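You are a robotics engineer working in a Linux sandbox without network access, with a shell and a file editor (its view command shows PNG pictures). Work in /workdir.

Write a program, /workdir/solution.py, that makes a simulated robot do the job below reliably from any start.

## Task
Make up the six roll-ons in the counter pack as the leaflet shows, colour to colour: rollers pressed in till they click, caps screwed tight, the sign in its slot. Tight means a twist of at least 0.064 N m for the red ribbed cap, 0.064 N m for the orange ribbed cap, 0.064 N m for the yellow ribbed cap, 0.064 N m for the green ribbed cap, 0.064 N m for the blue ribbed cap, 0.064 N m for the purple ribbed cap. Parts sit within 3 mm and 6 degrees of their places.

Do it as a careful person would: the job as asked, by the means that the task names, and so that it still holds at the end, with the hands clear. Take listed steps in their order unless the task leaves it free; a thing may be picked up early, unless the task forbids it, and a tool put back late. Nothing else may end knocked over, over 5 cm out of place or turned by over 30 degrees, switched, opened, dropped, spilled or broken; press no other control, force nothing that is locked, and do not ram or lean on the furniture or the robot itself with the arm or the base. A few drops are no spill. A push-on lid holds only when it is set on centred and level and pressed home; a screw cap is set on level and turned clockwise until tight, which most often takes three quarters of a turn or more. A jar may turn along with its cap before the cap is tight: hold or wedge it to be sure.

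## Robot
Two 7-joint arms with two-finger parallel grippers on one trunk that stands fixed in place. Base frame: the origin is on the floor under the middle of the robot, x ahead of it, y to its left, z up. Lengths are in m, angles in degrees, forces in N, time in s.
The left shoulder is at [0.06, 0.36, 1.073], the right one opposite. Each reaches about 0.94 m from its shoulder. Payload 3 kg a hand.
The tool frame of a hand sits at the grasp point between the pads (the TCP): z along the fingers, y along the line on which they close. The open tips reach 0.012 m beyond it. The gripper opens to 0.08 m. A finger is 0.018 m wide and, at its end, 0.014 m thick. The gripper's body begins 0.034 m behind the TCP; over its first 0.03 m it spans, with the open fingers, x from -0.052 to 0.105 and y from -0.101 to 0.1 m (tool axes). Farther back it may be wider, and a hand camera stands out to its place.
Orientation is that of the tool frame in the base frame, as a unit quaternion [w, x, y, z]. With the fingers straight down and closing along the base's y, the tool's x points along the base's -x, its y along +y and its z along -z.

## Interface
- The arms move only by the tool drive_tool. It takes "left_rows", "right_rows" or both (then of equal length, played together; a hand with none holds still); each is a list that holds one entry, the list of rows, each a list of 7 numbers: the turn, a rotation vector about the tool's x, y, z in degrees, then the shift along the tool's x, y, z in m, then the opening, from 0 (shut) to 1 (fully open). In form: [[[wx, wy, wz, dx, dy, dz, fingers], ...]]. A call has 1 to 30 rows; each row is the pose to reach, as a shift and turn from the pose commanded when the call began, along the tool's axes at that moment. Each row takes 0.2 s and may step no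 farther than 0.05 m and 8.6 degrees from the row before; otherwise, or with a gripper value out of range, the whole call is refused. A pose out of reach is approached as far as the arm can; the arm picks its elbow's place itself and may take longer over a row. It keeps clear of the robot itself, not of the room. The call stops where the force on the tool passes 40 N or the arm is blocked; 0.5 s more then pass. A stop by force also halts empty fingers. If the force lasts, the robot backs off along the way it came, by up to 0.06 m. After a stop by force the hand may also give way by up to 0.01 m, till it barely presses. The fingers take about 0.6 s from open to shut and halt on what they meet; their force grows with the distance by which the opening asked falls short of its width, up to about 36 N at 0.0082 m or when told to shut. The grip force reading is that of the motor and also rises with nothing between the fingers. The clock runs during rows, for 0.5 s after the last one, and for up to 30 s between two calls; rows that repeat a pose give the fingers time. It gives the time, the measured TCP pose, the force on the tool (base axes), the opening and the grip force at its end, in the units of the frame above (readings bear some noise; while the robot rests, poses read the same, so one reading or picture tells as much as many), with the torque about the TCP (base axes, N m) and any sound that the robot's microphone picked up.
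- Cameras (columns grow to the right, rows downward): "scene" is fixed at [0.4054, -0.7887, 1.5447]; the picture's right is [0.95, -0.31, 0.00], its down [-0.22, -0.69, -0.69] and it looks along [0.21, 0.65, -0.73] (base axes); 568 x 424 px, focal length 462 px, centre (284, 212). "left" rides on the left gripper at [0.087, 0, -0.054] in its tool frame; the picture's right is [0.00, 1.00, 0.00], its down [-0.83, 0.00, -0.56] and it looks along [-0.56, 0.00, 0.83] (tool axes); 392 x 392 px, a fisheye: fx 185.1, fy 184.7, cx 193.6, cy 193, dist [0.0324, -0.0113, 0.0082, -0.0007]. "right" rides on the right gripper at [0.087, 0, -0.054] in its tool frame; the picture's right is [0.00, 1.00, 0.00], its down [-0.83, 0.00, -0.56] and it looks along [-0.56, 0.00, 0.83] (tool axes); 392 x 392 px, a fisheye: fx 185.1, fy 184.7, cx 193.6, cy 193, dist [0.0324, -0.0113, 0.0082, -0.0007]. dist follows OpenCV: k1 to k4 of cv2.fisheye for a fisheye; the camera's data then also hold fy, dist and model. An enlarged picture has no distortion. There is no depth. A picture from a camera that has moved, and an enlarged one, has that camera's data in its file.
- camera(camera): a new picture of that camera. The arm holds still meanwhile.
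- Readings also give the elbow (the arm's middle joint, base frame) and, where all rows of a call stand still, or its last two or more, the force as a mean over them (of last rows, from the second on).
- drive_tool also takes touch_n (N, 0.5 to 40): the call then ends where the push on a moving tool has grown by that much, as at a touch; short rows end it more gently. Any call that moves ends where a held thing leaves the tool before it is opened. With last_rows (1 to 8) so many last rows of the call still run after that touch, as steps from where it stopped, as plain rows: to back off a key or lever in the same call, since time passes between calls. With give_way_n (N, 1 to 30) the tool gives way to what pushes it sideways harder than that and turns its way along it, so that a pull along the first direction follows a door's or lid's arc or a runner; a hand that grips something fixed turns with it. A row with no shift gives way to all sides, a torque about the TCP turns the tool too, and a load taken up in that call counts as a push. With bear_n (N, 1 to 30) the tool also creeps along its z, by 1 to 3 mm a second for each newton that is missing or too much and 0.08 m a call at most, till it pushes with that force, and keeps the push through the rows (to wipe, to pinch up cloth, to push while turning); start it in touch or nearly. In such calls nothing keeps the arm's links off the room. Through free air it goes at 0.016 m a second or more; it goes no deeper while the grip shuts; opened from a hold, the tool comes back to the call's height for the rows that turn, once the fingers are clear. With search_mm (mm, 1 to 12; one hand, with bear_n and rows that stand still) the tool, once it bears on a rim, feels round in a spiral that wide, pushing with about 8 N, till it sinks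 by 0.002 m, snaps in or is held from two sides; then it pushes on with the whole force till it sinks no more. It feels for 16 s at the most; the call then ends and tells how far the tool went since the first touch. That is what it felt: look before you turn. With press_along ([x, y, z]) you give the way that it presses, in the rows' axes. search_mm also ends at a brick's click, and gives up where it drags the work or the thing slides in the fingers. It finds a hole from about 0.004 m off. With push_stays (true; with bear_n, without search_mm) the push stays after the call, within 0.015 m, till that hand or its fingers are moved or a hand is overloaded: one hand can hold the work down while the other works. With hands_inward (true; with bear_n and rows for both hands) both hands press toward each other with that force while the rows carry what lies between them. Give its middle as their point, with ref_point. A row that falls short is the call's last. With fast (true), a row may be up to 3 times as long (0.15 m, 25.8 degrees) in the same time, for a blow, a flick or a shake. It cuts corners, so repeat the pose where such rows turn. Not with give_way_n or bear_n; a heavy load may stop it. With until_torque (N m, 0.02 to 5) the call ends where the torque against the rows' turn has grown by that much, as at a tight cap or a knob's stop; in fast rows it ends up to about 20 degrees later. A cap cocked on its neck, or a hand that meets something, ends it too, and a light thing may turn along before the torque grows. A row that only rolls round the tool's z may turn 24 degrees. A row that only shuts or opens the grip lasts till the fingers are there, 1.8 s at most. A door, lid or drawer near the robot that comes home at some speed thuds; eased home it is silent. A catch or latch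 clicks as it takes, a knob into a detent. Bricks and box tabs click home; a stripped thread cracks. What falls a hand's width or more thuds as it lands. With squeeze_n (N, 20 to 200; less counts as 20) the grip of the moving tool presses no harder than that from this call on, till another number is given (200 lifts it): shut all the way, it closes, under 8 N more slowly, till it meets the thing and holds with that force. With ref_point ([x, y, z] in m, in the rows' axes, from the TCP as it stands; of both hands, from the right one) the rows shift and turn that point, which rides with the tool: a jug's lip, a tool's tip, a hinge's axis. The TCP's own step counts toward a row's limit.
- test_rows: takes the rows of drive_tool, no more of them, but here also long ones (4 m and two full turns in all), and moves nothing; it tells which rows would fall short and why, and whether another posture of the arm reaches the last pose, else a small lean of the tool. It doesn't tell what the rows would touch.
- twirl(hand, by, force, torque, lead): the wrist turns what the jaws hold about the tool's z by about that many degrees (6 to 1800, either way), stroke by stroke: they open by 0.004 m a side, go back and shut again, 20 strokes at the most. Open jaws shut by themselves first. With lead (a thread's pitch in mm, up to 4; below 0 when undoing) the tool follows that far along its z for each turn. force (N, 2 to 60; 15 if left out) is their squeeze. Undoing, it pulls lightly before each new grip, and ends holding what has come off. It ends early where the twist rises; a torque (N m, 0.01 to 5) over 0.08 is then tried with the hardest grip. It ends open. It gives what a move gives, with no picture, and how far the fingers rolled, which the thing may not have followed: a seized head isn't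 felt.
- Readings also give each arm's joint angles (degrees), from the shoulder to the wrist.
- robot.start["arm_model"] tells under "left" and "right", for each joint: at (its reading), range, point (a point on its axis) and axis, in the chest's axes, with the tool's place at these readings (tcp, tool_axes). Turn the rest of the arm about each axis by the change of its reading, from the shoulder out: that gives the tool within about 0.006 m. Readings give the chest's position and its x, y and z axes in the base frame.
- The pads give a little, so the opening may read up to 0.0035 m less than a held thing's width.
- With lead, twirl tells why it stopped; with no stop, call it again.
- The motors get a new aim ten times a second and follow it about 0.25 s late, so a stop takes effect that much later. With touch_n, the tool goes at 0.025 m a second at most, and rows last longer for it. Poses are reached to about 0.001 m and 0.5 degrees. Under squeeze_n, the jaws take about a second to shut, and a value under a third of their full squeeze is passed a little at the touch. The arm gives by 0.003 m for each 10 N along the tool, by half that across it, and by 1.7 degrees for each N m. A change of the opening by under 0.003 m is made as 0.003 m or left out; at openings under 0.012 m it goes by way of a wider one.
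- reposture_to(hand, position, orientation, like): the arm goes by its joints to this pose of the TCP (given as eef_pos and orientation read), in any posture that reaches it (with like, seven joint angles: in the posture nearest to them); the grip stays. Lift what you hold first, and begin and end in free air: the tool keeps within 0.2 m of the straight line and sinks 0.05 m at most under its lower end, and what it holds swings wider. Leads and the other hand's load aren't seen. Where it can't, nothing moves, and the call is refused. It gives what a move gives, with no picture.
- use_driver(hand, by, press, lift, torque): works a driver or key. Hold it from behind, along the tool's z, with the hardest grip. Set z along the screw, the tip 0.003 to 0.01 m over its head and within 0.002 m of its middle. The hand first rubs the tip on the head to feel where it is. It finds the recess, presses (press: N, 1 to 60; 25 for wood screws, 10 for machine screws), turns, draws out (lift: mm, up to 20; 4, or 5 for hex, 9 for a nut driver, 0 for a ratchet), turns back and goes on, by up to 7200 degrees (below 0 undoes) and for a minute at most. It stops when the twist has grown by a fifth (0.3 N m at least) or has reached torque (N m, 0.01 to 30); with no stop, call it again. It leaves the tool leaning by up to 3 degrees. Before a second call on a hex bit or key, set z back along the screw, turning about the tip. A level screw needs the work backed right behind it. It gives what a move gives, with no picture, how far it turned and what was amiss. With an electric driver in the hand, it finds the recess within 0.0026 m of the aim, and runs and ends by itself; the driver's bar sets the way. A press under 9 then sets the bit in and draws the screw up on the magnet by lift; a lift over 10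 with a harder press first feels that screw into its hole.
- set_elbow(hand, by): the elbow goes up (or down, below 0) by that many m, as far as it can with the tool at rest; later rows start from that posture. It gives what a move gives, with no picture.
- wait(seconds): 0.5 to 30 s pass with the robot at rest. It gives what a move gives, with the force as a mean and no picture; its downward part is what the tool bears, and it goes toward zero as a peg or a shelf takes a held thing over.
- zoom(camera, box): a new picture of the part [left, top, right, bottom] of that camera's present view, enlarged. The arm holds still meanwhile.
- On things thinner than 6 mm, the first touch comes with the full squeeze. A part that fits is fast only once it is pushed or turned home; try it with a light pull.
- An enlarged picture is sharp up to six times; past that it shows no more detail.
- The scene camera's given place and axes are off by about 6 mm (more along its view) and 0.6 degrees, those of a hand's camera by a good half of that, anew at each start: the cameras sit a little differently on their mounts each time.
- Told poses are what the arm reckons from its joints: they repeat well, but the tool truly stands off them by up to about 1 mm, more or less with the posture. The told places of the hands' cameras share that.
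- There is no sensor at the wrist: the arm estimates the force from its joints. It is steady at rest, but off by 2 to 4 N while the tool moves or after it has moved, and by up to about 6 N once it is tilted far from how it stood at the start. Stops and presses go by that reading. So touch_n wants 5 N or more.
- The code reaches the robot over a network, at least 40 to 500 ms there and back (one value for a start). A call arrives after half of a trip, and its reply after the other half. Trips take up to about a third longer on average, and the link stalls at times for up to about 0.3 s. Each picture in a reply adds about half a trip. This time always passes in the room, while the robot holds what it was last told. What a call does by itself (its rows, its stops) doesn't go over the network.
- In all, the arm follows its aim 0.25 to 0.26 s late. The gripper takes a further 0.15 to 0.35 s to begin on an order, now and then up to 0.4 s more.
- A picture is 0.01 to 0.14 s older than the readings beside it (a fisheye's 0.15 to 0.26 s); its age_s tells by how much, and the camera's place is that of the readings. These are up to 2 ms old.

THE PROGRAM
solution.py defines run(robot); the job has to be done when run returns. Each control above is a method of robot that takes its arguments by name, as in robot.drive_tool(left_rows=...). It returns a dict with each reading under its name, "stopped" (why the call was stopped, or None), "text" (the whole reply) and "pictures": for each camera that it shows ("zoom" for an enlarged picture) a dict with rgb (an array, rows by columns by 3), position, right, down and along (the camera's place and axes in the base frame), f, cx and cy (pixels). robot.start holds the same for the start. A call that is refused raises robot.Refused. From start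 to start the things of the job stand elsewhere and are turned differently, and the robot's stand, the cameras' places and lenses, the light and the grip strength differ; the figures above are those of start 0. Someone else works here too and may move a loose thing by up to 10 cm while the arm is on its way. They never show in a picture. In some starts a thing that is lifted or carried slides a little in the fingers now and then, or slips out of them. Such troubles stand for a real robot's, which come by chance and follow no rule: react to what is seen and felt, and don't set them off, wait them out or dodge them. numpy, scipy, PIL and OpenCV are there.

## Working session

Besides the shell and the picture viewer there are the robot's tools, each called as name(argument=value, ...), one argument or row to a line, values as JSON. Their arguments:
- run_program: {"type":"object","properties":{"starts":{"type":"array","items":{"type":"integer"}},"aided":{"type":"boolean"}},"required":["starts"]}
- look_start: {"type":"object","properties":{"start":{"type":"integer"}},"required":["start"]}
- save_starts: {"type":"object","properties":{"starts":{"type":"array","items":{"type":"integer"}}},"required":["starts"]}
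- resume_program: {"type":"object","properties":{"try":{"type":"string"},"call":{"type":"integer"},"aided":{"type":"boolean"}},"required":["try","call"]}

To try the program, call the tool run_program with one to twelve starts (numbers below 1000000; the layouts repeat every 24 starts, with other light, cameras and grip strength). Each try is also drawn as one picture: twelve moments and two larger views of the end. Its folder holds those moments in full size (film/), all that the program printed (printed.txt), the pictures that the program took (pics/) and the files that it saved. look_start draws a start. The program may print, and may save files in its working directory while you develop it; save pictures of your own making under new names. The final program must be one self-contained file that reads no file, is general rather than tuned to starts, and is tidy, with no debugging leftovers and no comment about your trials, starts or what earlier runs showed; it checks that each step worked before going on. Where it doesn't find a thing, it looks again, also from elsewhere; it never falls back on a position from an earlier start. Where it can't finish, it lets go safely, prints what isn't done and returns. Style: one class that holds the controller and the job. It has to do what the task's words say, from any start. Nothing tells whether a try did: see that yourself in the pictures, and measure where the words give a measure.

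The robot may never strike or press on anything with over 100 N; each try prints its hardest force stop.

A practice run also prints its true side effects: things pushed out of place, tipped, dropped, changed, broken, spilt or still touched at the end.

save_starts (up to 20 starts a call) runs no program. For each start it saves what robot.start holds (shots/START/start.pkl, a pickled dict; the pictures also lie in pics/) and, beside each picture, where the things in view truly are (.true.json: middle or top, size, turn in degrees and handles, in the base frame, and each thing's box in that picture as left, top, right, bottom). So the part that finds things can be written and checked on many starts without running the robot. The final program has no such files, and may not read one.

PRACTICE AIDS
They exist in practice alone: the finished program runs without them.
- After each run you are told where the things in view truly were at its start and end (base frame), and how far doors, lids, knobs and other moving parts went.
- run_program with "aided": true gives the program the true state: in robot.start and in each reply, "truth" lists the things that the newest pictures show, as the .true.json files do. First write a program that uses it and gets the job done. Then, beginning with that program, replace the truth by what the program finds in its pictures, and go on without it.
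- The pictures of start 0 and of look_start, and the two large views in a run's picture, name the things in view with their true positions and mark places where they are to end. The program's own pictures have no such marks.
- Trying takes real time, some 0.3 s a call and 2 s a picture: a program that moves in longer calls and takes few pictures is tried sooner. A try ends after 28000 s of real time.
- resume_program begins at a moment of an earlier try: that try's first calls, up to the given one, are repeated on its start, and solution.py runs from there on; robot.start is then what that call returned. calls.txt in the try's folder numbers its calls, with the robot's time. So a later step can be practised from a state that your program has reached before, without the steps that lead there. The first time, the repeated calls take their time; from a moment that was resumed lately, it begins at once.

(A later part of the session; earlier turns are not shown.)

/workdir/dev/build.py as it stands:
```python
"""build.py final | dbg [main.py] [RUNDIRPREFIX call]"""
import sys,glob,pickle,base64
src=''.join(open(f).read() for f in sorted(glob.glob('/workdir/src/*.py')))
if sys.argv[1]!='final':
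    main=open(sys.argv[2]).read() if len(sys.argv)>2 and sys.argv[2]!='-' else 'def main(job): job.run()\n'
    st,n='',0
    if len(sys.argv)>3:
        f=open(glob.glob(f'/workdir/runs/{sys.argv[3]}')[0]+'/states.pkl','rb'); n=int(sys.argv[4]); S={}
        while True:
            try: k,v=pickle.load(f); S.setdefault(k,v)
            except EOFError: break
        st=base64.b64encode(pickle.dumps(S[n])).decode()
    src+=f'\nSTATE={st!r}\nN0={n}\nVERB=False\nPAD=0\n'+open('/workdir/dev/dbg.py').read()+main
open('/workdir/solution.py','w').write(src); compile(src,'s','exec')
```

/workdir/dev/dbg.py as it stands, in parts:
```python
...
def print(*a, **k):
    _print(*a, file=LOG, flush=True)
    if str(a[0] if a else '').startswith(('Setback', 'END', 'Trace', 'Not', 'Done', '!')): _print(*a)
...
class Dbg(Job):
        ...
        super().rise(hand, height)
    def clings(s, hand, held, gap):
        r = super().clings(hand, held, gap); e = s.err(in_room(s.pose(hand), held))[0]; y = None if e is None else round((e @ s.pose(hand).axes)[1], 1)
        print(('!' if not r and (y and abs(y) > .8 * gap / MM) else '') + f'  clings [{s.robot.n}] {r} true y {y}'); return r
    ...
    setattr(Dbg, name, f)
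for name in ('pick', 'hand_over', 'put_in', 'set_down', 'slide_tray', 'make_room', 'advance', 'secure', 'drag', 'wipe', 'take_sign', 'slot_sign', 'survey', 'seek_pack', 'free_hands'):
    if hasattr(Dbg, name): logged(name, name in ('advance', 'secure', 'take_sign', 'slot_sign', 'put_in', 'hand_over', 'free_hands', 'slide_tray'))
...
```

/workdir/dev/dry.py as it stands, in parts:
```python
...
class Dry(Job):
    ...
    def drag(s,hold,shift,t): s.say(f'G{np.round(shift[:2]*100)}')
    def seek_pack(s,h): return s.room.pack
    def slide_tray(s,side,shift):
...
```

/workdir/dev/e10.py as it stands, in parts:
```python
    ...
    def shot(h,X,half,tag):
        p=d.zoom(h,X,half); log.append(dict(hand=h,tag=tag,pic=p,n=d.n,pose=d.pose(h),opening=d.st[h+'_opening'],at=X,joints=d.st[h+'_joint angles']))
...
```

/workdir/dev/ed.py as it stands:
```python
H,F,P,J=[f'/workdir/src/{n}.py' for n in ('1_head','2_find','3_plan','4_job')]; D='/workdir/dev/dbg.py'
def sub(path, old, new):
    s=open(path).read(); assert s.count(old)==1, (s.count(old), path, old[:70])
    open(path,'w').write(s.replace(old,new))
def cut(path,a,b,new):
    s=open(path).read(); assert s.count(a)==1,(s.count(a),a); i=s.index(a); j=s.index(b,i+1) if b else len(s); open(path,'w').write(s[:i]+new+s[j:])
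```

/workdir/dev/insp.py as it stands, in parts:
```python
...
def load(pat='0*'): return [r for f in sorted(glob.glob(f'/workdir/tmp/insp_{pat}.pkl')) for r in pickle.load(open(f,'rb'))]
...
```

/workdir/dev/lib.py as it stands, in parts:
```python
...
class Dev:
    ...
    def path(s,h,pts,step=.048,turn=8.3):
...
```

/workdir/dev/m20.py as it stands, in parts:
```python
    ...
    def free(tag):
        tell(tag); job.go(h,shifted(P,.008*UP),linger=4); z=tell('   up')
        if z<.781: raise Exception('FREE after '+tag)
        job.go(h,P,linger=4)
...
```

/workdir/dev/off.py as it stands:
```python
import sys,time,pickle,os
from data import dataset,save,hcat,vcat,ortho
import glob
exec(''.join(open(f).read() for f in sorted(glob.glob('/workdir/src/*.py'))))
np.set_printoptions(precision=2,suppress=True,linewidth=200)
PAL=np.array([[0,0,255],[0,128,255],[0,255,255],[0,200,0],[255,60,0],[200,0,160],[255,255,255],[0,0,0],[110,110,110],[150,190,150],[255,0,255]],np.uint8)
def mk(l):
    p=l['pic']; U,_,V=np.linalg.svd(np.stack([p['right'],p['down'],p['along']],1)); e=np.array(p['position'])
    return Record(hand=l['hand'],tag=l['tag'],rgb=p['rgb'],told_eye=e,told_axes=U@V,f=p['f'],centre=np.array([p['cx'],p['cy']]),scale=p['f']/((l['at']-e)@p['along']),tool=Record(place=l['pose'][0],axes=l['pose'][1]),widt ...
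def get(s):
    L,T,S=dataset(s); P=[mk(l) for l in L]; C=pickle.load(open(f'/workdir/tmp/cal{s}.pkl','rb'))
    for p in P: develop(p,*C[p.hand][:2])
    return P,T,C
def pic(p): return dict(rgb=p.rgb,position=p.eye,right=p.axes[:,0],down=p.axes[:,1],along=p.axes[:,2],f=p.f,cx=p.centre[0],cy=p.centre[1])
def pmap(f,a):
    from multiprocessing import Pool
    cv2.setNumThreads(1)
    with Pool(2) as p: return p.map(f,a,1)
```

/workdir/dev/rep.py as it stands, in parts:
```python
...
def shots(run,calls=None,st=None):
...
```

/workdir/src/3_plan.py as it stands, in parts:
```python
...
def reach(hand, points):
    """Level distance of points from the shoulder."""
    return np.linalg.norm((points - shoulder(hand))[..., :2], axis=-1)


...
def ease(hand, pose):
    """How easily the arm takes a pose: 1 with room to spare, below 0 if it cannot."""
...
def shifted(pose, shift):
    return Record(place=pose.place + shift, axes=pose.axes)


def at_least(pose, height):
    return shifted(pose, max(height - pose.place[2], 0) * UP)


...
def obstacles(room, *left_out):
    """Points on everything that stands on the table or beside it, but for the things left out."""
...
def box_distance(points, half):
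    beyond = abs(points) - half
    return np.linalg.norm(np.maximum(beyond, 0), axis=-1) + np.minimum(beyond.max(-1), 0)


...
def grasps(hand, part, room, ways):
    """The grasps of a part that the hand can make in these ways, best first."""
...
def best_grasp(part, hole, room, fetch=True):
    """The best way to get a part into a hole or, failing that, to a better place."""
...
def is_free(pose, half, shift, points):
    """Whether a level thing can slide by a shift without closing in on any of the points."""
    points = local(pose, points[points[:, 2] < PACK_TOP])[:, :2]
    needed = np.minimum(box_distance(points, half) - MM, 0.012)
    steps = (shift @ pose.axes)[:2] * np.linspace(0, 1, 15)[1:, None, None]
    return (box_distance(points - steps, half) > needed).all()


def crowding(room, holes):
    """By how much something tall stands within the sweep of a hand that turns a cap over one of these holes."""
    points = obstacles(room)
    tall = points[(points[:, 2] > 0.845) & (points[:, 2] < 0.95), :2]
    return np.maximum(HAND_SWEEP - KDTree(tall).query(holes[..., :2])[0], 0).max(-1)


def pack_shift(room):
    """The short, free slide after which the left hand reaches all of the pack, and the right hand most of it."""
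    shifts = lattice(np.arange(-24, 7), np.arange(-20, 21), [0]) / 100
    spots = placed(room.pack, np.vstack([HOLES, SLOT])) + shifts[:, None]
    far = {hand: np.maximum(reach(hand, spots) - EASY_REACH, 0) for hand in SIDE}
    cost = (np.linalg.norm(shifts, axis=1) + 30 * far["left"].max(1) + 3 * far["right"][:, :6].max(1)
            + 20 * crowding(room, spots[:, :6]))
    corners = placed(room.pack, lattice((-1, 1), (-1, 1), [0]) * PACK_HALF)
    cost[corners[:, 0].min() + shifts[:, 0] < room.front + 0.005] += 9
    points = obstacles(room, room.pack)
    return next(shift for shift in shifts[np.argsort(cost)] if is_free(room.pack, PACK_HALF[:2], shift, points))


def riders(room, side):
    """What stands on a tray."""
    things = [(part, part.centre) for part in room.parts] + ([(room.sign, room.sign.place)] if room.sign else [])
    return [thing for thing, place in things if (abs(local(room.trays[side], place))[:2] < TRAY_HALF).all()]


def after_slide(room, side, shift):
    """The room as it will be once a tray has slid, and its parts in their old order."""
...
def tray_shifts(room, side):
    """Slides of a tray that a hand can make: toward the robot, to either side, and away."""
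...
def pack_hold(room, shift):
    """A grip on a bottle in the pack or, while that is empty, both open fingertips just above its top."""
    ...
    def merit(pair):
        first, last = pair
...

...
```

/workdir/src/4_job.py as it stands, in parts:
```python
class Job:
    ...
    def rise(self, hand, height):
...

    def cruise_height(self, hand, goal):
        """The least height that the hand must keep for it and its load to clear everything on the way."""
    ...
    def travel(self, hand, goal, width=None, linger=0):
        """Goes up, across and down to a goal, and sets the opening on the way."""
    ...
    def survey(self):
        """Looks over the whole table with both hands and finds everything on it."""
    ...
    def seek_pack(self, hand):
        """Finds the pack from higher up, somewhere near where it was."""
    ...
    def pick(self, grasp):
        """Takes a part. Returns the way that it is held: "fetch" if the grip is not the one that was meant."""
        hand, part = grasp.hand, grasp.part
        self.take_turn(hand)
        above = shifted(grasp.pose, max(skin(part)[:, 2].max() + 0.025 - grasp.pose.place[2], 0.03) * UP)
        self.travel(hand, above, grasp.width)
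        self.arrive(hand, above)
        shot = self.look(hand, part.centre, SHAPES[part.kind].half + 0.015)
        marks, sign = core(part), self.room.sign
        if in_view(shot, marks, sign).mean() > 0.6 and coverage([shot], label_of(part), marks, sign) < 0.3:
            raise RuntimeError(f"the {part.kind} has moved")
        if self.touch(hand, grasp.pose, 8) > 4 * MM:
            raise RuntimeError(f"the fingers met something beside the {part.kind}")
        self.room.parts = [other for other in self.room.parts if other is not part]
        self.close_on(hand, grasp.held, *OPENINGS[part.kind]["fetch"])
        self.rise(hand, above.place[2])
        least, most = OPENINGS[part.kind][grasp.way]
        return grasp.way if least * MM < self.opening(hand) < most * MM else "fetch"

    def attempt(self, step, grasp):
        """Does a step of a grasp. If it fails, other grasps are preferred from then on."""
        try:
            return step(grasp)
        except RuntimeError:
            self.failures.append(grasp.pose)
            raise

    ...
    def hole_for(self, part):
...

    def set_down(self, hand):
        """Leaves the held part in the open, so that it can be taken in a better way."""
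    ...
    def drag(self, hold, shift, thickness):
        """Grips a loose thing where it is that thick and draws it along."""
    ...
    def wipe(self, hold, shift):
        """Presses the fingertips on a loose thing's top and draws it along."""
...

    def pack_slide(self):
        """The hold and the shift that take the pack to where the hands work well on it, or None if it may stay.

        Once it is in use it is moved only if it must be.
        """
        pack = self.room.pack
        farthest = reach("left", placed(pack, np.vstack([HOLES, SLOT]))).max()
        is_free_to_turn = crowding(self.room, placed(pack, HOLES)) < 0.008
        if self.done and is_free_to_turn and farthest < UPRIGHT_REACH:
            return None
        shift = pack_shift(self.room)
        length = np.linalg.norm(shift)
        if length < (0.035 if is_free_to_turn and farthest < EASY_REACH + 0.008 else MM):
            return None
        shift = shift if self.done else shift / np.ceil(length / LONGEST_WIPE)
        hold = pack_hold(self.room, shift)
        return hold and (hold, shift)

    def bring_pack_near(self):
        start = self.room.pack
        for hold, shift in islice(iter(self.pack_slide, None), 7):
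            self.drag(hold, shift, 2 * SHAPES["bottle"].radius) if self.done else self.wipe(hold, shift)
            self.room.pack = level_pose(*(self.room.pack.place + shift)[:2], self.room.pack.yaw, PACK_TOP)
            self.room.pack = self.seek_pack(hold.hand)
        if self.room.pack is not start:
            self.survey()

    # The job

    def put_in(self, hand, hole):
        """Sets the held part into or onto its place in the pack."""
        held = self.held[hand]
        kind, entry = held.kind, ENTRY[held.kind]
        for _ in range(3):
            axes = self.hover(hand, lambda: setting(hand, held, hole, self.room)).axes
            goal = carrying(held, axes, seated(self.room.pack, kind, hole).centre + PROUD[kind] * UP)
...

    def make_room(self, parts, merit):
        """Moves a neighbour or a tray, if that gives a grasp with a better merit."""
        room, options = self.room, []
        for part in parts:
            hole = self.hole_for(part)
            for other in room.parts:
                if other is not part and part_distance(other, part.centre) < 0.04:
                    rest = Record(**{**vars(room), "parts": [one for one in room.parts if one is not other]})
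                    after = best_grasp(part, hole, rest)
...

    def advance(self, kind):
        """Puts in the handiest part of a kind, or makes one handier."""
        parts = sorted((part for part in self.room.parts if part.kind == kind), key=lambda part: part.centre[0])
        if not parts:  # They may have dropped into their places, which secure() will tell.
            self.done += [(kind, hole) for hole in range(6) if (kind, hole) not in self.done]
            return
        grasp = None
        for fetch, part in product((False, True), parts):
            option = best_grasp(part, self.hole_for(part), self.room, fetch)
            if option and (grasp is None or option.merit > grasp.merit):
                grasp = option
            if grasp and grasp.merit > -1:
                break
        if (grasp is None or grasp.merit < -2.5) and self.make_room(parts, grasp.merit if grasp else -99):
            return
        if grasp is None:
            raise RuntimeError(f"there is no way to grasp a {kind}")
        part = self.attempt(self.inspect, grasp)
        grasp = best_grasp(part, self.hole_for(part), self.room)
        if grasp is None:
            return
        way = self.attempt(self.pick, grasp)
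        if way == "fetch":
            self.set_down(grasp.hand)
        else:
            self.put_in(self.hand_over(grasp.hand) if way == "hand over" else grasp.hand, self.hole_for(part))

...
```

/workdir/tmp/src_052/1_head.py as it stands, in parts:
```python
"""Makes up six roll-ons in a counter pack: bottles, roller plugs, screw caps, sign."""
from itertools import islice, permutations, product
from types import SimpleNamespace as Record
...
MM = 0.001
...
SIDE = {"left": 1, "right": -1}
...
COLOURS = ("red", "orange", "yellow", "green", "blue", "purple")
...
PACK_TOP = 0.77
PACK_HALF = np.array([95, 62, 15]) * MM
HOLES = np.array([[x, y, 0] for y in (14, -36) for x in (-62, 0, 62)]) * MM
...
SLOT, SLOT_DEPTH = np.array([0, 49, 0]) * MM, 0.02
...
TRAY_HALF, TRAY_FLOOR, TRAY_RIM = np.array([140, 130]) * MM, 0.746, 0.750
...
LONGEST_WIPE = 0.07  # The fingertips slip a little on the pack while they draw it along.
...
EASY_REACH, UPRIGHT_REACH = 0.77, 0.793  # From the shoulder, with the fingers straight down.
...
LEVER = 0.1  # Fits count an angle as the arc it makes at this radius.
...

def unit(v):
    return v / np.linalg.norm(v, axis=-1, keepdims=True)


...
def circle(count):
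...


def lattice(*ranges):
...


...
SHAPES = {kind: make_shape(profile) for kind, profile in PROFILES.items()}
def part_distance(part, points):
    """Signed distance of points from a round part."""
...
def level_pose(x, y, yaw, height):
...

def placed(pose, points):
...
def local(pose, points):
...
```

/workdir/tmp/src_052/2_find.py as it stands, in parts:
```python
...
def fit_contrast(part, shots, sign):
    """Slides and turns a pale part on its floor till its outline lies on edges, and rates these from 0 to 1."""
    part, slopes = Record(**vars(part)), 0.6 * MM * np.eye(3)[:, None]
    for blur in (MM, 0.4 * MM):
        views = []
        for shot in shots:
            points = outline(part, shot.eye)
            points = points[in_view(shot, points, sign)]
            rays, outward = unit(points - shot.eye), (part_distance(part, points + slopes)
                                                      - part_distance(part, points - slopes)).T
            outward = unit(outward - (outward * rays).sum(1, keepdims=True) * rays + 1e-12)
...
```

```bash
cd /workdir; export OMP_NUM_THREADS=1 OPENBLAS_NUM_THREADS=1; cat dev/ed.py; python3 - <<'E'
import sys; sys.path.insert(0,'/workdir/dev'); from ed import *
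sub(H,"from itertools import","from functools import partial\nfrom itertools import")
# planner
cut(P,'def pack_shift(room):','def riders(room, side):','''def work_spots(pack):
    return placed(pack, np.vstack([HOLES, SLOT]))


def is_handy(room, shift, limit):
    """Whether the pack, after a shift, is within a reach of the left hand and leaves room to turn the caps."""
    spots = work_spots(room.pack) + shift
    return reach("left", spots).max() < limit and crowding(room, spots[:6]) < 0.008


def can_slide(room, shift, points):
    """Whether the pack can slide by a shift, and stays on the table."""
    corners = placed(room.pack, lattice((-1, 1), (-1, 1), [0]) * PACK_HALF)
    stays = shift[0] >= 0 or corners[:, 0].min() + shift[0] > room.front + 0.005
    return stays and is_free(room.pack, PACK_HALF[:2], shift, points)


def pack_shift(room):
    """The short, free slide after which the left hand reaches all of the pack, and the right hand most of it."""
    shifts = lattice(np.arange(-24, 7), np.arange(-20, 21), [0]) / 100
    spots = work_spots(room.pack) + shifts[:, None]
    far = {hand: np.maximum(reach(hand, spots) - EASY_REACH, 0) for hand in SIDE}
    cost = (np.linalg.norm(shifts, axis=1) + 30 * far["left"].max(1) + 3 * far["right"][:, :6].max(1)
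            + 20 * crowding(room, spots[:, :6]))
    points = obstacles(room, room.pack)
    return next(shift for shift in shifts[np.argsort(cost)] if can_slide(room, shift, points))


def pack_dodges(room):
    """The holds and shifts that take the pack a little aside and leave it handy."""
    points = obstacles(room, room.pack)
    for shift in np.vstack([0.025 * circle(8), 0.05 * circle(8)]):
        if is_handy(room, shift, UPRIGHT_REACH) and can_slide(room, shift, points):
            hold = pack_hold(room, shift)
            if hold:
                yield hold, shift


''')
cut(J,'    def pack_slide(self):','    # The job','''    def pack_slide(self):
        """The hold and the shift that take the pack to where the hands work well on it, or None if it may stay.

        Once it is in use it is moved only if it must be.
        """
        if self.done and is_handy(self.room, 0, UPRIGHT_REACH):
            return None
        shift = pack_shift(self.room)
        length = np.linalg.norm(shift)
        if length < (0.035 if is_handy(self.room, 0, EASY_REACH + 0.008) else MM):
            return None
        shift = shift if self.done else shift / np.ceil(length / LONGEST_WIPE)
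        hold = pack_hold(self.room, shift)
        return hold and (hold, shift)

    def slide_pack(self, hold, shift):
        self.drag(hold, shift, 2 * SHAPES["bottle"].radius) if self.done else self.wipe(hold, shift)
        self.room.pack = level_pose(*(self.room.pack.place + shift)[:2], self.room.pack.yaw, PACK_TOP)
        self.room.pack = self.seek_pack(hold.hand)

    def bring_pack_near(self):
        start = self.room.pack
        for hold, shift in islice(iter(self.pack_slide, None), 7):
            self.slide_pack(hold, shift)
        if self.room.pack is not start:
            self.survey()

''')
cut(J,'    def make_room(self, parts, merit):','    def advance(self, kind):','''    def set_aside(self, grasp):
        part = self.attempt(self.inspect, grasp)
        for fetch in grasps(grasp.hand, part, self.room, ["fetch"])[:1]:
            self.attempt(self.pick, fetch)
            self.set_down(fetch.hand)

    def clearings(self, part, stuck):
        """(highest merit, action, the room after it, the part in that) of the ways to clear the space around a part.

        If there is no grasp as things are, what is farther off is moved too.
        """
        room, index = self.room, [other is part for other in self.room.parts].index(True)
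        for other in room.parts:
            if other is not part and part_distance(other, part.centre) < (0.1 if stuck else 0.04):
                rest = altered(room, parts=[one for one in room.parts if one is not other])
                for fetch in [grasp for hand in SIDE for grasp in grasps(hand, other, room, ["fetch"])[:1]]:
                    yield fetch.merit, partial(self.set_aside, fetch), rest, part
        for side, tray in room.trays.items():
            if box_distance(local(tray, part.centre)[:2], TRAY_HALF) < (0.25 if stuck else 0.12):
                for shift in tray_shifts(room, side):
                    slid = after_slide(room, side, shift)
                    yield 0, partial(self.slide_tray, side, shift), slid, slid.parts[index]
        if stuck and self.done and box_distance(local(room.pack, part.centre)[:2], PACK_HALF[:2]) < 0.2:
            for hold, shift in pack_dodges(room):
                yield 0, partial(self.slide_pack, hold, shift), altered(room, pack=shifted(room.pack, shift)), part

    def make_room(self, parts, merit):
        """Moves a neighbour, a tray or the pack, if that gives a grasp with a better merit."""
        options = []
        for part in parts:
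            for limit, action, room, moved in self.clearings(part, merit < -4.5):
                after = best_grasp(moved, self.hole_for(part), room)
                options += [(min(after.merit - (action.func != self.set_aside), limit), action)] if after else []
        gain, action = max(options, key=lambda option: option[0], default=(-np.inf, None))
        if gain > merit + 0.5:
            action()
        return gain > merit + 0.5

''')
sub(J,'''        self.rise(hand, above.place[2])
        least, most =''','''        self.rise(hand, above.place[2])
        self.leave_edge(hand)
        least, most =''')
sub(J,'''    def attempt(self, step, grasp):''','''    def leave_edge(self, hand):
        """Takes a load away from the table's edge while it is still low, if the way is free."""
        start = self.aim[hand]
        goal = shifted(start, [self.room.front + 0.14 - start.place[0], 0, 0])
        if goal.place[0] > start.place[0] + 0.02 and ease(hand, goal) > 0.2:
            goal = at_least(goal, self.cruise_height(hand, goal))
            if goal.place[2] < start.place[2] + 0.025 and ease(hand, goal) > 0.2:
                self.travel(hand, goal)

    def attempt(self, step, grasp):''')
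E
grep -n "Record(\*\*{" src/*.py | cut -c1-170; sed -n 111,347p src/1_head.py
```

```text
H,F,P,J=[f'/workdir/src/{n}.py' for n in ('1_head','2_find','3_plan','4_job')]; D='/workdir/dev/dbg.py'
def sub(path, old, new):
    s=open(path).read(); assert s.count(old)==1, (s.count(old), path, old[:70])
    open(path,'w').write(s.replace(old,new))
def cut(path,a,b,new):
    s=open(path).read(); assert s.count(a)==1,(s.count(a),a); i=s.index(a); j=s.index(b,i+1) if b else len(s); open(path,'w').write(s[:i]+new+s[j:])
src/1_head.py:275:    return Record(**{**vars(shot), "eye": shot.told_eye + shot.told_axes @ mount[:3],
src/2_find.py:118:    part, free = Record(**{**vars(part), "quality": 0}), np.eye(6) if free is None else free
src/2_find.py:142:    return Record(**{**vars(part), "axis": -part.axis})
src/2_find.py:150:    return Record(**{**vars(part), "centre": np.r_[part.centre[:2], height], "axis": axis})
src/2_find.py:202:    starts = [plug] + [at_rest(Record(**{**vars(plug), "axis": axis}), room) for axis in circle(12)]
src/2_find.py:228:    starts = [Record(**{**vars(loose), "axis": axis}) for axis in [loose.axis, *others] if axis[2] > -0.8]
src/3_plan.py:231:    points = obstacles(Record(**{**vars(room), "done": [entry for entry in room.done if entry[1] != hole]}))
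src/3_plan.py:384:    parts = [Record(**{**vars(part), "centre": part.centre + shift * any(part is other for other in moved)})
src/3_plan.py:388:    return Record(**{**vars(room), "parts": parts, "sign": sign, "trays": trays})
src/4_job.py:328:        self.held[hand] = Record(**{**vars(held), "grip": opening})

def signed_distance(mask):
    """Distance in pixels from the mask's edge, negative inside."""
    mask = mask.astype(np.uint8)
    outside, inside = (cv2.distanceTransform(m, cv2.DIST_L2, 5) for m in (1 - mask, mask))
    return np.clip(np.where(mask, 0.5 - inside, outside - 0.5), -1e3, 1e3)


def make_shape(profile, step=0.1):
    """A body of revolution: its distance table, points on its skin and points within."""
    height, radius = np.array(profile, float).T
    along, across = np.mgrid[-45:45:step, 0:25:step]
    solid = (along >= height[0]) & (along <= height[-1]) & (across <= np.interp(along, height, radius))
    rings = np.union1d(height, np.linspace(height[0], height[-1], 12))
    on_skin = [circle(24) * np.interp(h, height, radius) + h * UP for h in rings]
    within = [circle(5) * (np.interp(h, height, radius) - 2) + h * UP
              for h in np.linspace(height[0] + 2, height[-1] - 3, 6)]
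    return Record(table=signed_distance(solid) * step * MM, step=step * MM, half=-height[0] * MM,
                  radius=radius.max() * MM, skin=np.vstack(on_skin) * MM, core=np.vstack(within) * MM)


SHAPES = {kind: make_shape(profile) for kind, profile in PROFILES.items()}


def part_distance(part, points):
    """Signed distance of points from a round part."""
    shape, offset = SHAPES[part.kind], points - part.centre
    along = offset @ part.axis
    across = np.sqrt(np.maximum((offset ** 2).sum(-1) - along ** 2, 0))
    row, column = np.clip(along, -0.044, 0.044), np.minimum(across, 0.024)
    near = shape.table[np.rint((row + 0.045) / shape.step).astype(int), np.rint(column / shape.step).astype(int)]
    return near + np.hypot(along - row, across - column)


def skin(part):
    return SHAPES[part.kind].skin @ frame_about(part.axis).T + part.centre


def core(part):
    return SHAPES[part.kind].core @ frame_about(part.axis).T + part.centre


def outline(part, eye):
    """Points of a round part that lie on its silhouette as seen from the eye."""
    points = skin(part)
    reach = np.array([1, 2, 3.5, 5, 8, 12, 17, 24, 33]) * MM
    rays = points[:, None] + np.r_[-reach, reach][:, None] * unit(points - eye)[:, None]
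    return points[part_distance(part, rays).min(1) > -0.15 * MM]


def project(shot, points):
    """Pixel (column, row) and depth of points."""
    seen = (points - shot.eye) @ shot.axes
    depth = np.maximum(seen[..., 2], 0.005)
    return shot.centre + shot.f * seen[..., :2] / depth[..., None], depth


def on_level(shot, pixels, height):
    """Where the rays through these pixels meet a level plane."""
    rays = np.c_[(pixels - shot.centre) / shot.f, np.ones(len(pixels))] @ shot.axes.T
    return shot.eye + rays * (height - shot.eye[2]) / np.minimum(rays[:, 2:], -1e-3)


def lookup(shot, image, points, outside):
    """The image's value at each point."""
    pixel = np.floor(project(shot, points)[0]).astype(int)
    within = ((pixel >= 2) & (pixel < len(image) - 2)).all(-1)
    pixel[~within] = 0
    values = image[pixel[..., 1], pixel[..., 0]]
    values[~within] = outside
    return values


def classify(rgb, white, scale):
    """Label of each pixel, given the camera's white and the picture's pixels per metre."""
    smooth = cv2.GaussianBlur(rgb.astype(np.float32), (0, 0), 0.8) / white.astype(np.float32)
    hue, saturation, value = cv2.split(cv2.cvtColor(smooth, cv2.COLOR_RGB2HSV))
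    red, green, blue = cv2.split(smooth)
    cloth = 2 * green - red - blue > 0.17 * value
    vivid = (saturation > 0.4) & (saturation * value > 0.1)
    ground = cv2.resize(np.where(cloth, 0.62 * value, value), (20, 20), interpolation=cv2.INTER_AREA)
    ground = percentile_filter(ground, 45, size=int(np.clip(0.09 * scale * 20 / len(rgb), 5, 19)))
    bright = value / (cv2.resize(cv2.GaussianBlur(ground, (0, 0), 1), value.shape) + 0.01)
    window = np.ones((2 * int(min(5 * MM * scale, 25)) + 1,) * 2)
    peak = cv2.dilate(np.where(cloth | vivid, 0, bright), window)
    glaring = cv2.dilate(cv2.blur(rgb.max(2), (3, 3)), window) > 235
    pale = (peak > np.where(glaring, 1.25, 1.6)) & (bright > np.maximum(0.58 * peak, 0.7 + 0.3 * peak))
    labels = np.select([vivid, cloth, pale, bright < 0.72],
                       [np.digitize(hue, HUE_LIMITS) % 6, CLOTH, WHITE, BLACK], GREY)
    return labels.astype(np.uint8)


def disc(radius):
    return cv2.getStructuringElement(cv2.MORPH_ELLIPSE, (2 * int(radius) + 1,) * 2)


def filled(mask):
    contours = cv2.findContours(mask.astype(np.uint8), cv2.RETR_EXTERNAL, cv2.CHAIN_APPROX_SIMPLE)[0]
    return cv2.drawContours(np.zeros(mask.shape, np.uint8), [c for c in contours if cv2.contourArea(c) > 20], -1, 1, -1)


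def patches(shot, label):
    """The patches that bear a label, each out to where its colour is half way to that of its background."""
    span = np.clip(1.5 * MM * shot.scale, 3, 8)
    own = (shot.labels == label).astype(np.uint8)
    whole = filled(cv2.morphologyEx(own, cv2.MORPH_CLOSE, disc(1 if label == WHITE else span)))
    near, rgb = cv2.dilate(whole, disc(span)), shot.rgb.astype(np.float32)

    def mean_colour(mask):
        total = cv2.GaussianBlur(np.dstack([rgb * mask[..., None], mask]), (0, 0), span)
        return total[..., :3] / (total[..., 3:] + 1e-6)

    outside = mean_colour(1 - near)
    contrast = mean_colour(own) - outside
    share = ((rgb - outside) * contrast).sum(-1) / ((contrast ** 2).sum(-1) + 1)
    fringe = (near > 0) & (share > (0.33 if label == WHITE else 0.5)) & (shot.labels != UNSEEN)
    return filled(cv2.morphologyEx(fringe | cv2.erode(whole, disc(1)), cv2.MORPH_OPEN, disc(1)))


def edge_gap(shot, label, points):
    """How far (m) points seem to lie outside the patches that bear a label."""
    if label not in shot.gaps:
        shot.gaps[label] = cv2.GaussianBlur(signed_distance(patches(shot, label)), (0, 0), 0.8)
    pixel, depth = project(shot, points)
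    return map_coordinates(shot.gaps[label], pixel.T[::-1] - 0.5, order=1, mode="nearest") * depth / shot.f


def settle(residuals, start, tolerance):
    """Robust least squares; the parameters are scaled like metres."""
    return least_squares(residuals, start, loss="cauchy", f_scale=tolerance, x_scale=MM,
                         xtol=1e-4, ftol=1e-4, max_nfev=12).x


def hand_boxes(width):
    """The hand as boxes in its tool frame: (middles, half sizes, axes); the fingers come first."""
    y = width / MM / 2
    rows = [(0, side * (y + a), z, *half, 0) for a, z, half in
            ((7, 2.5, (9, 7, 9.5)), (14.5, -11, (9.5, 5.5, 4)), (18, -24.5, (10.5, 7.5, 9.5))) for side in (1, -1)]
    rows += [(0, 0, -42, 20.5, 102, 8, 0), (0, 0, -60, 24.5, 102, 10, 0), (0, 0, -89, 32, 102, 19, 0),
             (-40.5, 0, -62.5, 11.5, 16, 17.5, 0), (92.5, 0, -64.5, 12.5, 13, 12.5, -34),
             (58, 0, -82, 30, 5, 5, -20), (0, 0, -160, 48, 95, 52, 0)]
    rows = np.array(rows, float)
    return rows[:, :3] * MM, rows[:, 3:6] * MM, turn("y", rows[:, 6])


def hand_corners(width):
    middles, halves, axes = hand_boxes(width)
    return middles[:, None] + (lattice(*[(-1, 1)] * 3) * halves[:, None]) @ axes.transpose(0, 2, 1)


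def develop(shot, mount, white):
    """Gives a picture its corrected camera and its labels, with the hand blanked out."""
    shot.eye, shot.axes = remounted(shot, mount).eye, remounted(shot, mount).axes
    shot.labels, shot.gaps = classify(shot.rgb, white, shot.scale), {}
    blank = np.zeros_like(shot.labels)
    for corners in hand_corners(shot.width)[:7]:
        pixels = project(shot, corners @ shot.tool.axes.T + shot.tool.place)[0]
        cv2.fillConvexPoly(blank, cv2.convexHull(np.rint(pixels).astype(np.int32)), 1)
    span = 2 * int(0.008 * shot.f) + 1
    shot.labels[cv2.dilate(blank, np.ones((span, span))) > 0] = UNSEEN


def remounted(shot, mount):
    """The shot's camera, moved from its told place by a shift and a small turn."""
    return Record(**{**vars(shot), "eye": shot.told_eye + shot.told_axes @ mount[:3],
                     "axes": shot.told_axes @ Rotation.from_rotvec(mount[3:] / LEVER).as_matrix()})


def plan_view(shots, height):
    """For each cell of a level plane, the share of the pictures that show each label there."""
    counts = np.zeros((PLAN_SIZE[0] * PLAN_SIZE[1], UNSEEN + 1), np.float32)
    for shot in shots:
        lens = np.array([[shot.f, 0, shot.centre[0] - 0.5], [0, shot.f, shot.centre[1] - 0.5], [0, 0, 1]])
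        plane = np.column_stack([(0, CELL, 0), (CELL, 0, 0), np.r_[PLAN_CORNER, height] - shot.eye])
        labels = cv2.warpPerspective(shot.labels, lens @ shot.axes.T @ plane, PLAN_SIZE[::-1], borderValue=UNSEEN,
                                     flags=cv2.INTER_NEAREST | cv2.WARP_INVERSE_MAP).ravel()
        seen = np.flatnonzero(labels != UNSEEN)
        counts[seen, labels[seen]] += 1
    return (counts / np.maximum(counts.sum(1, keepdims=True), 2)).reshape(*PLAN_SIZE, -1)


def match(plan, points, layers, xs, ys, yaws):
    """The pose (x, y, yaw) at which points meet the highest values in their layers of a plan."""
    for _ in range(3):
        middles, best = lattice(xs, ys), (-np.inf,)
        for yaw in yaws:
            cells = np.rint((middles[:, None] + (points @ turn("z", yaw).T)[:, :2] - PLAN_CORNER) / CELL).astype(int)
            cells = np.clip(cells, 0, np.array(PLAN_SIZE) - 1)
            scores = plan[cells[..., 0], cells[..., 1], layers].mean(1)
            best = max(best, (scores.max(), *middles[scores.argmax()], yaw))
        xs, ys, yaws = (middle + (old[1] - old[0]) * np.arange(-1, 1.1, 1 / 3)
                        for middle, old in zip(best[1:], (xs, ys, yaws)))
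    return best[0], np.array(best[1:])


def level_pose(x, y, yaw, height):
    return Record(place=np.array([x, y, height]), axes=turn("z", yaw), yaw=yaw)


def placed(pose, points):
    return points @ pose.axes.T + pose.place


def local(pose, points):
    return (points - pose.place) @ pose.axes


def ring_rims(pack):
    return placed(pack, HOLES[:, None] + RING_RADIUS * circle(24))


def fit_pack(pack, shots, parts, mount=None):
    """Fits the pack's pose to its rings, and the camera's mount too if one is given.

    Returns the pose, the mount and, for each picture, the share of the rims that fit.
    """
    def gaps(x):
        pose = level_pose(x[0], x[1], np.degrees(x[2] / LEVER), PACK_TOP + (0 if mount is None else x[3]))
        views = shots if mount is None else [remounted(shot, x[4:]) for shot in shots]
        return pose, views, np.array([[edge_gap(view, colour, rim) for colour, rim in enumerate(ring_rims(pose))]
                                      for view in views]).reshape(len(shots), -1)

    x = np.r_[pack.place[:2], np.radians(pack.yaw) * LEVER, [] if mount is None else np.r_[0, mount]]
    for tolerance in (4, 1, 0.3):
        pose, views, _ = gaps(x)
        rims = ring_rims(pose).reshape(-1, 3)
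        seen = np.array([in_view(view, rims) & unhidden(view.eye, rims, parts) for view in views])
        x = settle(lambda x: (gaps(x)[2] * seen).ravel(), x, tolerance * MM)
    pose, _, misfit = gaps(x)
    return pose, x[4:], ((abs(misfit) < 0.8 * MM) & seen).sum(1) / np.maximum(seen.sum(1), 30)


def find_pack(shots):
    rings = (HOLES[:, None] + 0.015 * circle(8)).reshape(-1, 3)
    plan = cv2.GaussianBlur(plan_view(shots, PACK_TOP)[..., :6].copy(), (0, 0), 1.5)
    score, pose = match(plan, rings, np.repeat(range(6), 8), np.arange(0.52, 0.95, 0.008),
                        np.arange(-0.35, 0.5, 0.008), np.arange(-180, 180, 8))
```

```bash
cd /workdir; export OMP_NUM_THREADS=1 OPENBLAS_NUM_THREADS=1; python3 - <<'E'
import sys; sys.path.insert(0,'/workdir/dev'); from ed import *
sub(H,'def unit(v):','''def altered(record, **changes):
    return Record(**{**vars(record), **changes})


def unit(v):''')
sub(H,'''    return Record(**{**vars(shot), "eye": shot.told_eye + shot.told_axes @ mount[:3],
                     "axes": shot.told_axes @ Rotation.from_rotvec(mount[3:] / LEVER).as_matrix()})''',
'''    return altered(shot, eye=shot.told_eye + shot.told_axes @ mount[:3],
                   axes=shot.told_axes @ Rotation.from_rotvec(mount[3:] / LEVER).as_matrix())''')
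sub(F,'Record(**{**vars(part), "quality": 0})','altered(part, quality=0)')
sub(F,'Record(**{**vars(part), "axis": -part.axis})','altered(part, axis=-part.axis)')
sub(F,'Record(**{**vars(part), "centre": np.r_[part.centre[:2], height], "axis": axis})','altered(part, centre=np.r_[part.centre[:2], height], axis=axis)')
sub(F,'Record(**{**vars(plug), "axis": axis})','altered(plug, axis=axis)')
sub(F,'Record(**{**vars(loose), "axis": axis})','altered(loose, axis=axis)')
sub(F,'Record(**vars(part))','altered(part)')
sub(P,'Record(**{**vars(room), "done": [entry for entry in room.done if entry[1] != hole]})','altered(room, done=[entry for entry in room.done if entry[1] != hole])')
sub(P,'''[Record(**{**vars(part), "centre": part.centre + shift * any(part is other for other in moved)})
             for part in room.parts]''','''[altered(part, centre=part.centre + shift * any(part is other for other in moved)) for part in room.parts]''')
sub(P,'Record(**{**vars(room), "parts": parts, "sign": sign, "trays": trays})','altered(room, parts=parts, sign=sign, trays=trays)')
sub(J,'Record(**{**vars(held), "grip": opening})','altered(held, grip=opening)')
sub(J,'"""(highest merit, action, the room after it, the part in that) of the ways to clear the space around a part.\n\n        If there is no grasp as things are,','"""The ways to clear the space around a part, as (merit, action, the room after it, the part in that).\n\n        If the part is stuck as things are,')
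sub(J,'yield fetch.merit, partial','yield min(fetch.merit, 0), partial')
sub(J,'yield 0, partial(self.slide_tray','yield -1, partial(self.slide_tray')
sub(J,'yield 0, partial(self.slide_pack','yield -1.5, partial(self.slide_pack')
sub(J,'''            for limit, action, room, moved in''','''            for toll, action, room, moved in''')
sub(J,'[(min(after.merit - (action.func != self.set_aside), limit), action)]','[(after.merit + toll, action)]')
sub(D,"'drag', 'wipe',","'drag', 'wipe', 'set_aside',")
sub(D,"    def clings(s,","""    def leave_edge(s, hand):
        a = s.aim[hand].place; super().leave_edge(hand)
        if s.aim[hand].place[0] > a[0] + .01: print('  inland', (s.aim[hand].place - a) * 1e3)
    def clings(s,""")
E
sed -i 's/    def seek_pack(s,h): return s.room.pack/    def seek_pack(s,h): return s.room.pack\n    def leave_edge(s,h): pass/' dev/dry.py; cd dev; timeout 500 python3 mc3.py "[32,34,51,52,105,95,148,144,167]"
```

```text
144 L18 bottle [921. 435. 750.] dir 81 reach 0.865 pack 353 leaf 148 sign 75 tray 17 TlG[-9.  0.]D(-1.2) there is no way to g
9 cases 1 fail [144]
```

```bash
cd /workdir; export OMP_NUM_THREADS=1 OPENBLAS_NUM_THREADS=1; cd dev; timeout 578 python3 dry.py "range(24)" | cut -c1-150
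```

```text
0: W[-3.  3.]DDDhDF(-1.8)H hhfHfHf(-1.0)hf(-2.1)h h(-0.9)hfhf(-0.6)hf(-0.9)hfh S L0.766 R0.746 crowd -1 t37
1: W[-5. -2.]W[-4. -2.]W[-5. -2.]DDDDH(-1.4)TlG[-9.  0.]D(-1.3) hfhf(-0.6)hfhF(-2.4)hf(-4.7)f(-1.2)h hhhfhfhF(-1.1)H STlG[9. 0.] L0.706 R0.813 crowd -
2: W[-6. -3.]DDHDDF(-4.4)H hhfhf(-1.0)hF(-3.2)Hf(-3.3)h hfhfhf(-1.0)hf(-1.3)hf(-2.8)h S L0.721 R0.770 crowd -1 t112
4: W[-5. -0.]W[-6.  0.]W[-5.  0.]DDDHDD Hhh(-0.8)hhf(-3.0)h hhhFhh(-1.2)f(-1.9)h S L0.708 R0.770 crowd -1 t33
3: W[-4. -0.]W[-4. -2.]DDDD(-1.0)TlG[-9. -1.]F(-0.5)HF(-5.3)H f(-0.6)hf(-1.2)hf(-1.6)hf(-2.6)hf(-2.7)hf(-3.7)h hhhfhfhf(-0.9)h STlG[9. 1.] L0.710 R0.7
6: W[-4. -2.]W[-4. -2.]W[-4. -1.]DDDHDD fhfhfhfhTrG[-9.  0.]f(-1.3)hf(-1.5)h hfhfhf(-1.6)Hf(-1.6)hf(-2.0)h TlG[-9.  1.]STrG[9. 0.]TlG[ 9. -1.] L0.768 
7: W[-4. -2.]W[-3. -3.]DHDDDFH hf(-0.7)hf(-0.6)hfhfhh(-1.1) hhfhfhfhfh S L0.760 R0.770 crowd -1 t35
5: W[-2. -6.]HDDDHTlG[-9.  2.]F(-0.7)H FHfhf(-1.6)hf(-1.8)hf(-2.3)hTrG[-0. -4.]f(-1.0)H H(-0.8)hhh(-0.6)f(-2.3)hf(-2.9)h STlG[ 9. -2.]TrG[0. 4.] L0.70
8: W[-4. -0.]H(-0.6)DDD(-0.6)DTlG[-9.  1.]FH hfhfhF(-0.8)hfhf(-1.0)f(-3.5)h Hhh(-0.7)fhfhf(-1.8)h STlG[ 9. -1.] L0.738 R0.800 crowd -1 t110
9: W[-4. -3.]W[-4. -4.]W[-4. -3.]DDDDHD(-0.6) hhf(-0.6)hfhf(-1.6)hTrG[-0. -4.]f(-4.5)h fhf(-0.6)hfhF(-1.6)hf(-2.7)hh(-3.2) TlG[-9.  0.]STrG[0. 4.]TlG[
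10: W[-5. -3.]W[-5. -2.]W[-5. -2.]DDHDDD hfhfhfhf(-2.7)hf(-2.8)h hhhf(-0.6)hfhf(-2.6)h TlG[-9.  0.]STlG[9. 0.] L0.766 R0.786 crowd -1 t69
11: W[-4. -4.]W[-3. -5.]DDDD(-1.5)TlG[-9. -0.]DF(-3.6)h hf(-1.0)hf(-1.5)hF(-0.5)HH(-1.7)f(-2.6)h Hhhhhf(-1.8)h STlG[9. 0.] L0.682 R0.800 crowd -1 t98
```

```bash
cd /workdir/dev; export OMP_NUM_THREADS=1 OPENBLAS_NUM_THREADS=1; cat > t76.py <<'E'
from rep import *
import re
def loadall(p):
    f=open(p,'rb'); out=[]
    while True:
        try: out.append(pickle.load(f))
        except EOFError: return out
for d in sorted(glob.glob(f'/workdir/runs/{sys.argv[1]}_*')):
    X=loadall(d+'/shots.pkl'); L=open(d+'/log.txt').read(); out=[]
    B=[(int(a),int(b)) for a,b in re.findall(r'bear \[(\d+)\] (\d+)  at',L)]
    for m in re.finditer(r'\*\[(\d+) [^\n]*secure cap (\d)\n(.*?)(?=\n\*)',L,re.S):
        n0,c=int(m.group(1)),int(m.group(2)); ns=[(int(a),int(b)) for a,b in re.findall(r'bear \[(\d+)\] (\d+)  at',m.group(3))]
        def rel(n):
            x=next((x for x in X if x[0]>n),None)
            if x is None: return None
            T={k:[t for t in x[4] if COLOURS[c] in t['name'] and k in t['name']] for k in ('cap','bottle')}
            return T['cap'][0]['yaw']-T['bottle'][0]['yaw'] if all(T.values()) else None
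        R=[rel(n0)]+[rel(n) for n,f in ns]
        if None in R or len(R)<2: continue
        inc=[(a-b+20)%360-20 for a,b in zip(R,R[1:])]
        out.append('%d=%s'%(sum(inc),'+'.join('%d'%i+('H' if f>25 else '') for i,(n,f) in zip(inc,ns))))
    print(d[-2:],' '.join(out))
E
python3 t76.py 052
```

```text
49 720=267+266+175+12H 719=265+266+182+6H 719=267+267+175+10H 720=262+266+180+12H
50 720=266+264+184+6H 720=265+268+179+8H 720=264+264+184+8H 720=266+267+178+9H
51 719=268+267+175+9H 721=265+265+181+10H 721=265+265+183+8H 719=265+267+178+9H
55 721=266+267+177+11H 720=266+267+174+13H 720=266+266+176+12H 720=265+266+176+13H
56 
58 720=264+265+176+15H 720=266+267+176+11H 720=266+268+173+13H 720=266+265+176+13H
61 720=265+268+173+14H 720=265+267+175+13H 720=264+267+177+12H 720=268+268+171+13H
62 720=266+267+176+11H 720=267+265+172+16H 719=268+268+172+11H 721=266+267+176+12H
64 721=263+265+178+15H 721=266+266+174+15H 719=267+264+176+12H 721=266+266+176+13H
66 720=268+267+182+3H+0H 720=264+266+181+9H 720=268+268+177+7H 720=267+268+175+10H
68 720=266+265+177+12H 720=267+267+172+14H 720=268+266+175+11H 720=266+266+177+11H
71 
```

```bash
cd /workdir; export OMP_NUM_THREADS=1 OPENBLAS_NUM_THREADS=1; python3 dev/build.py dbg -; python3 -c "import ast;ast.parse(open('solution.py').read())"
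```

```text
(no output)
```

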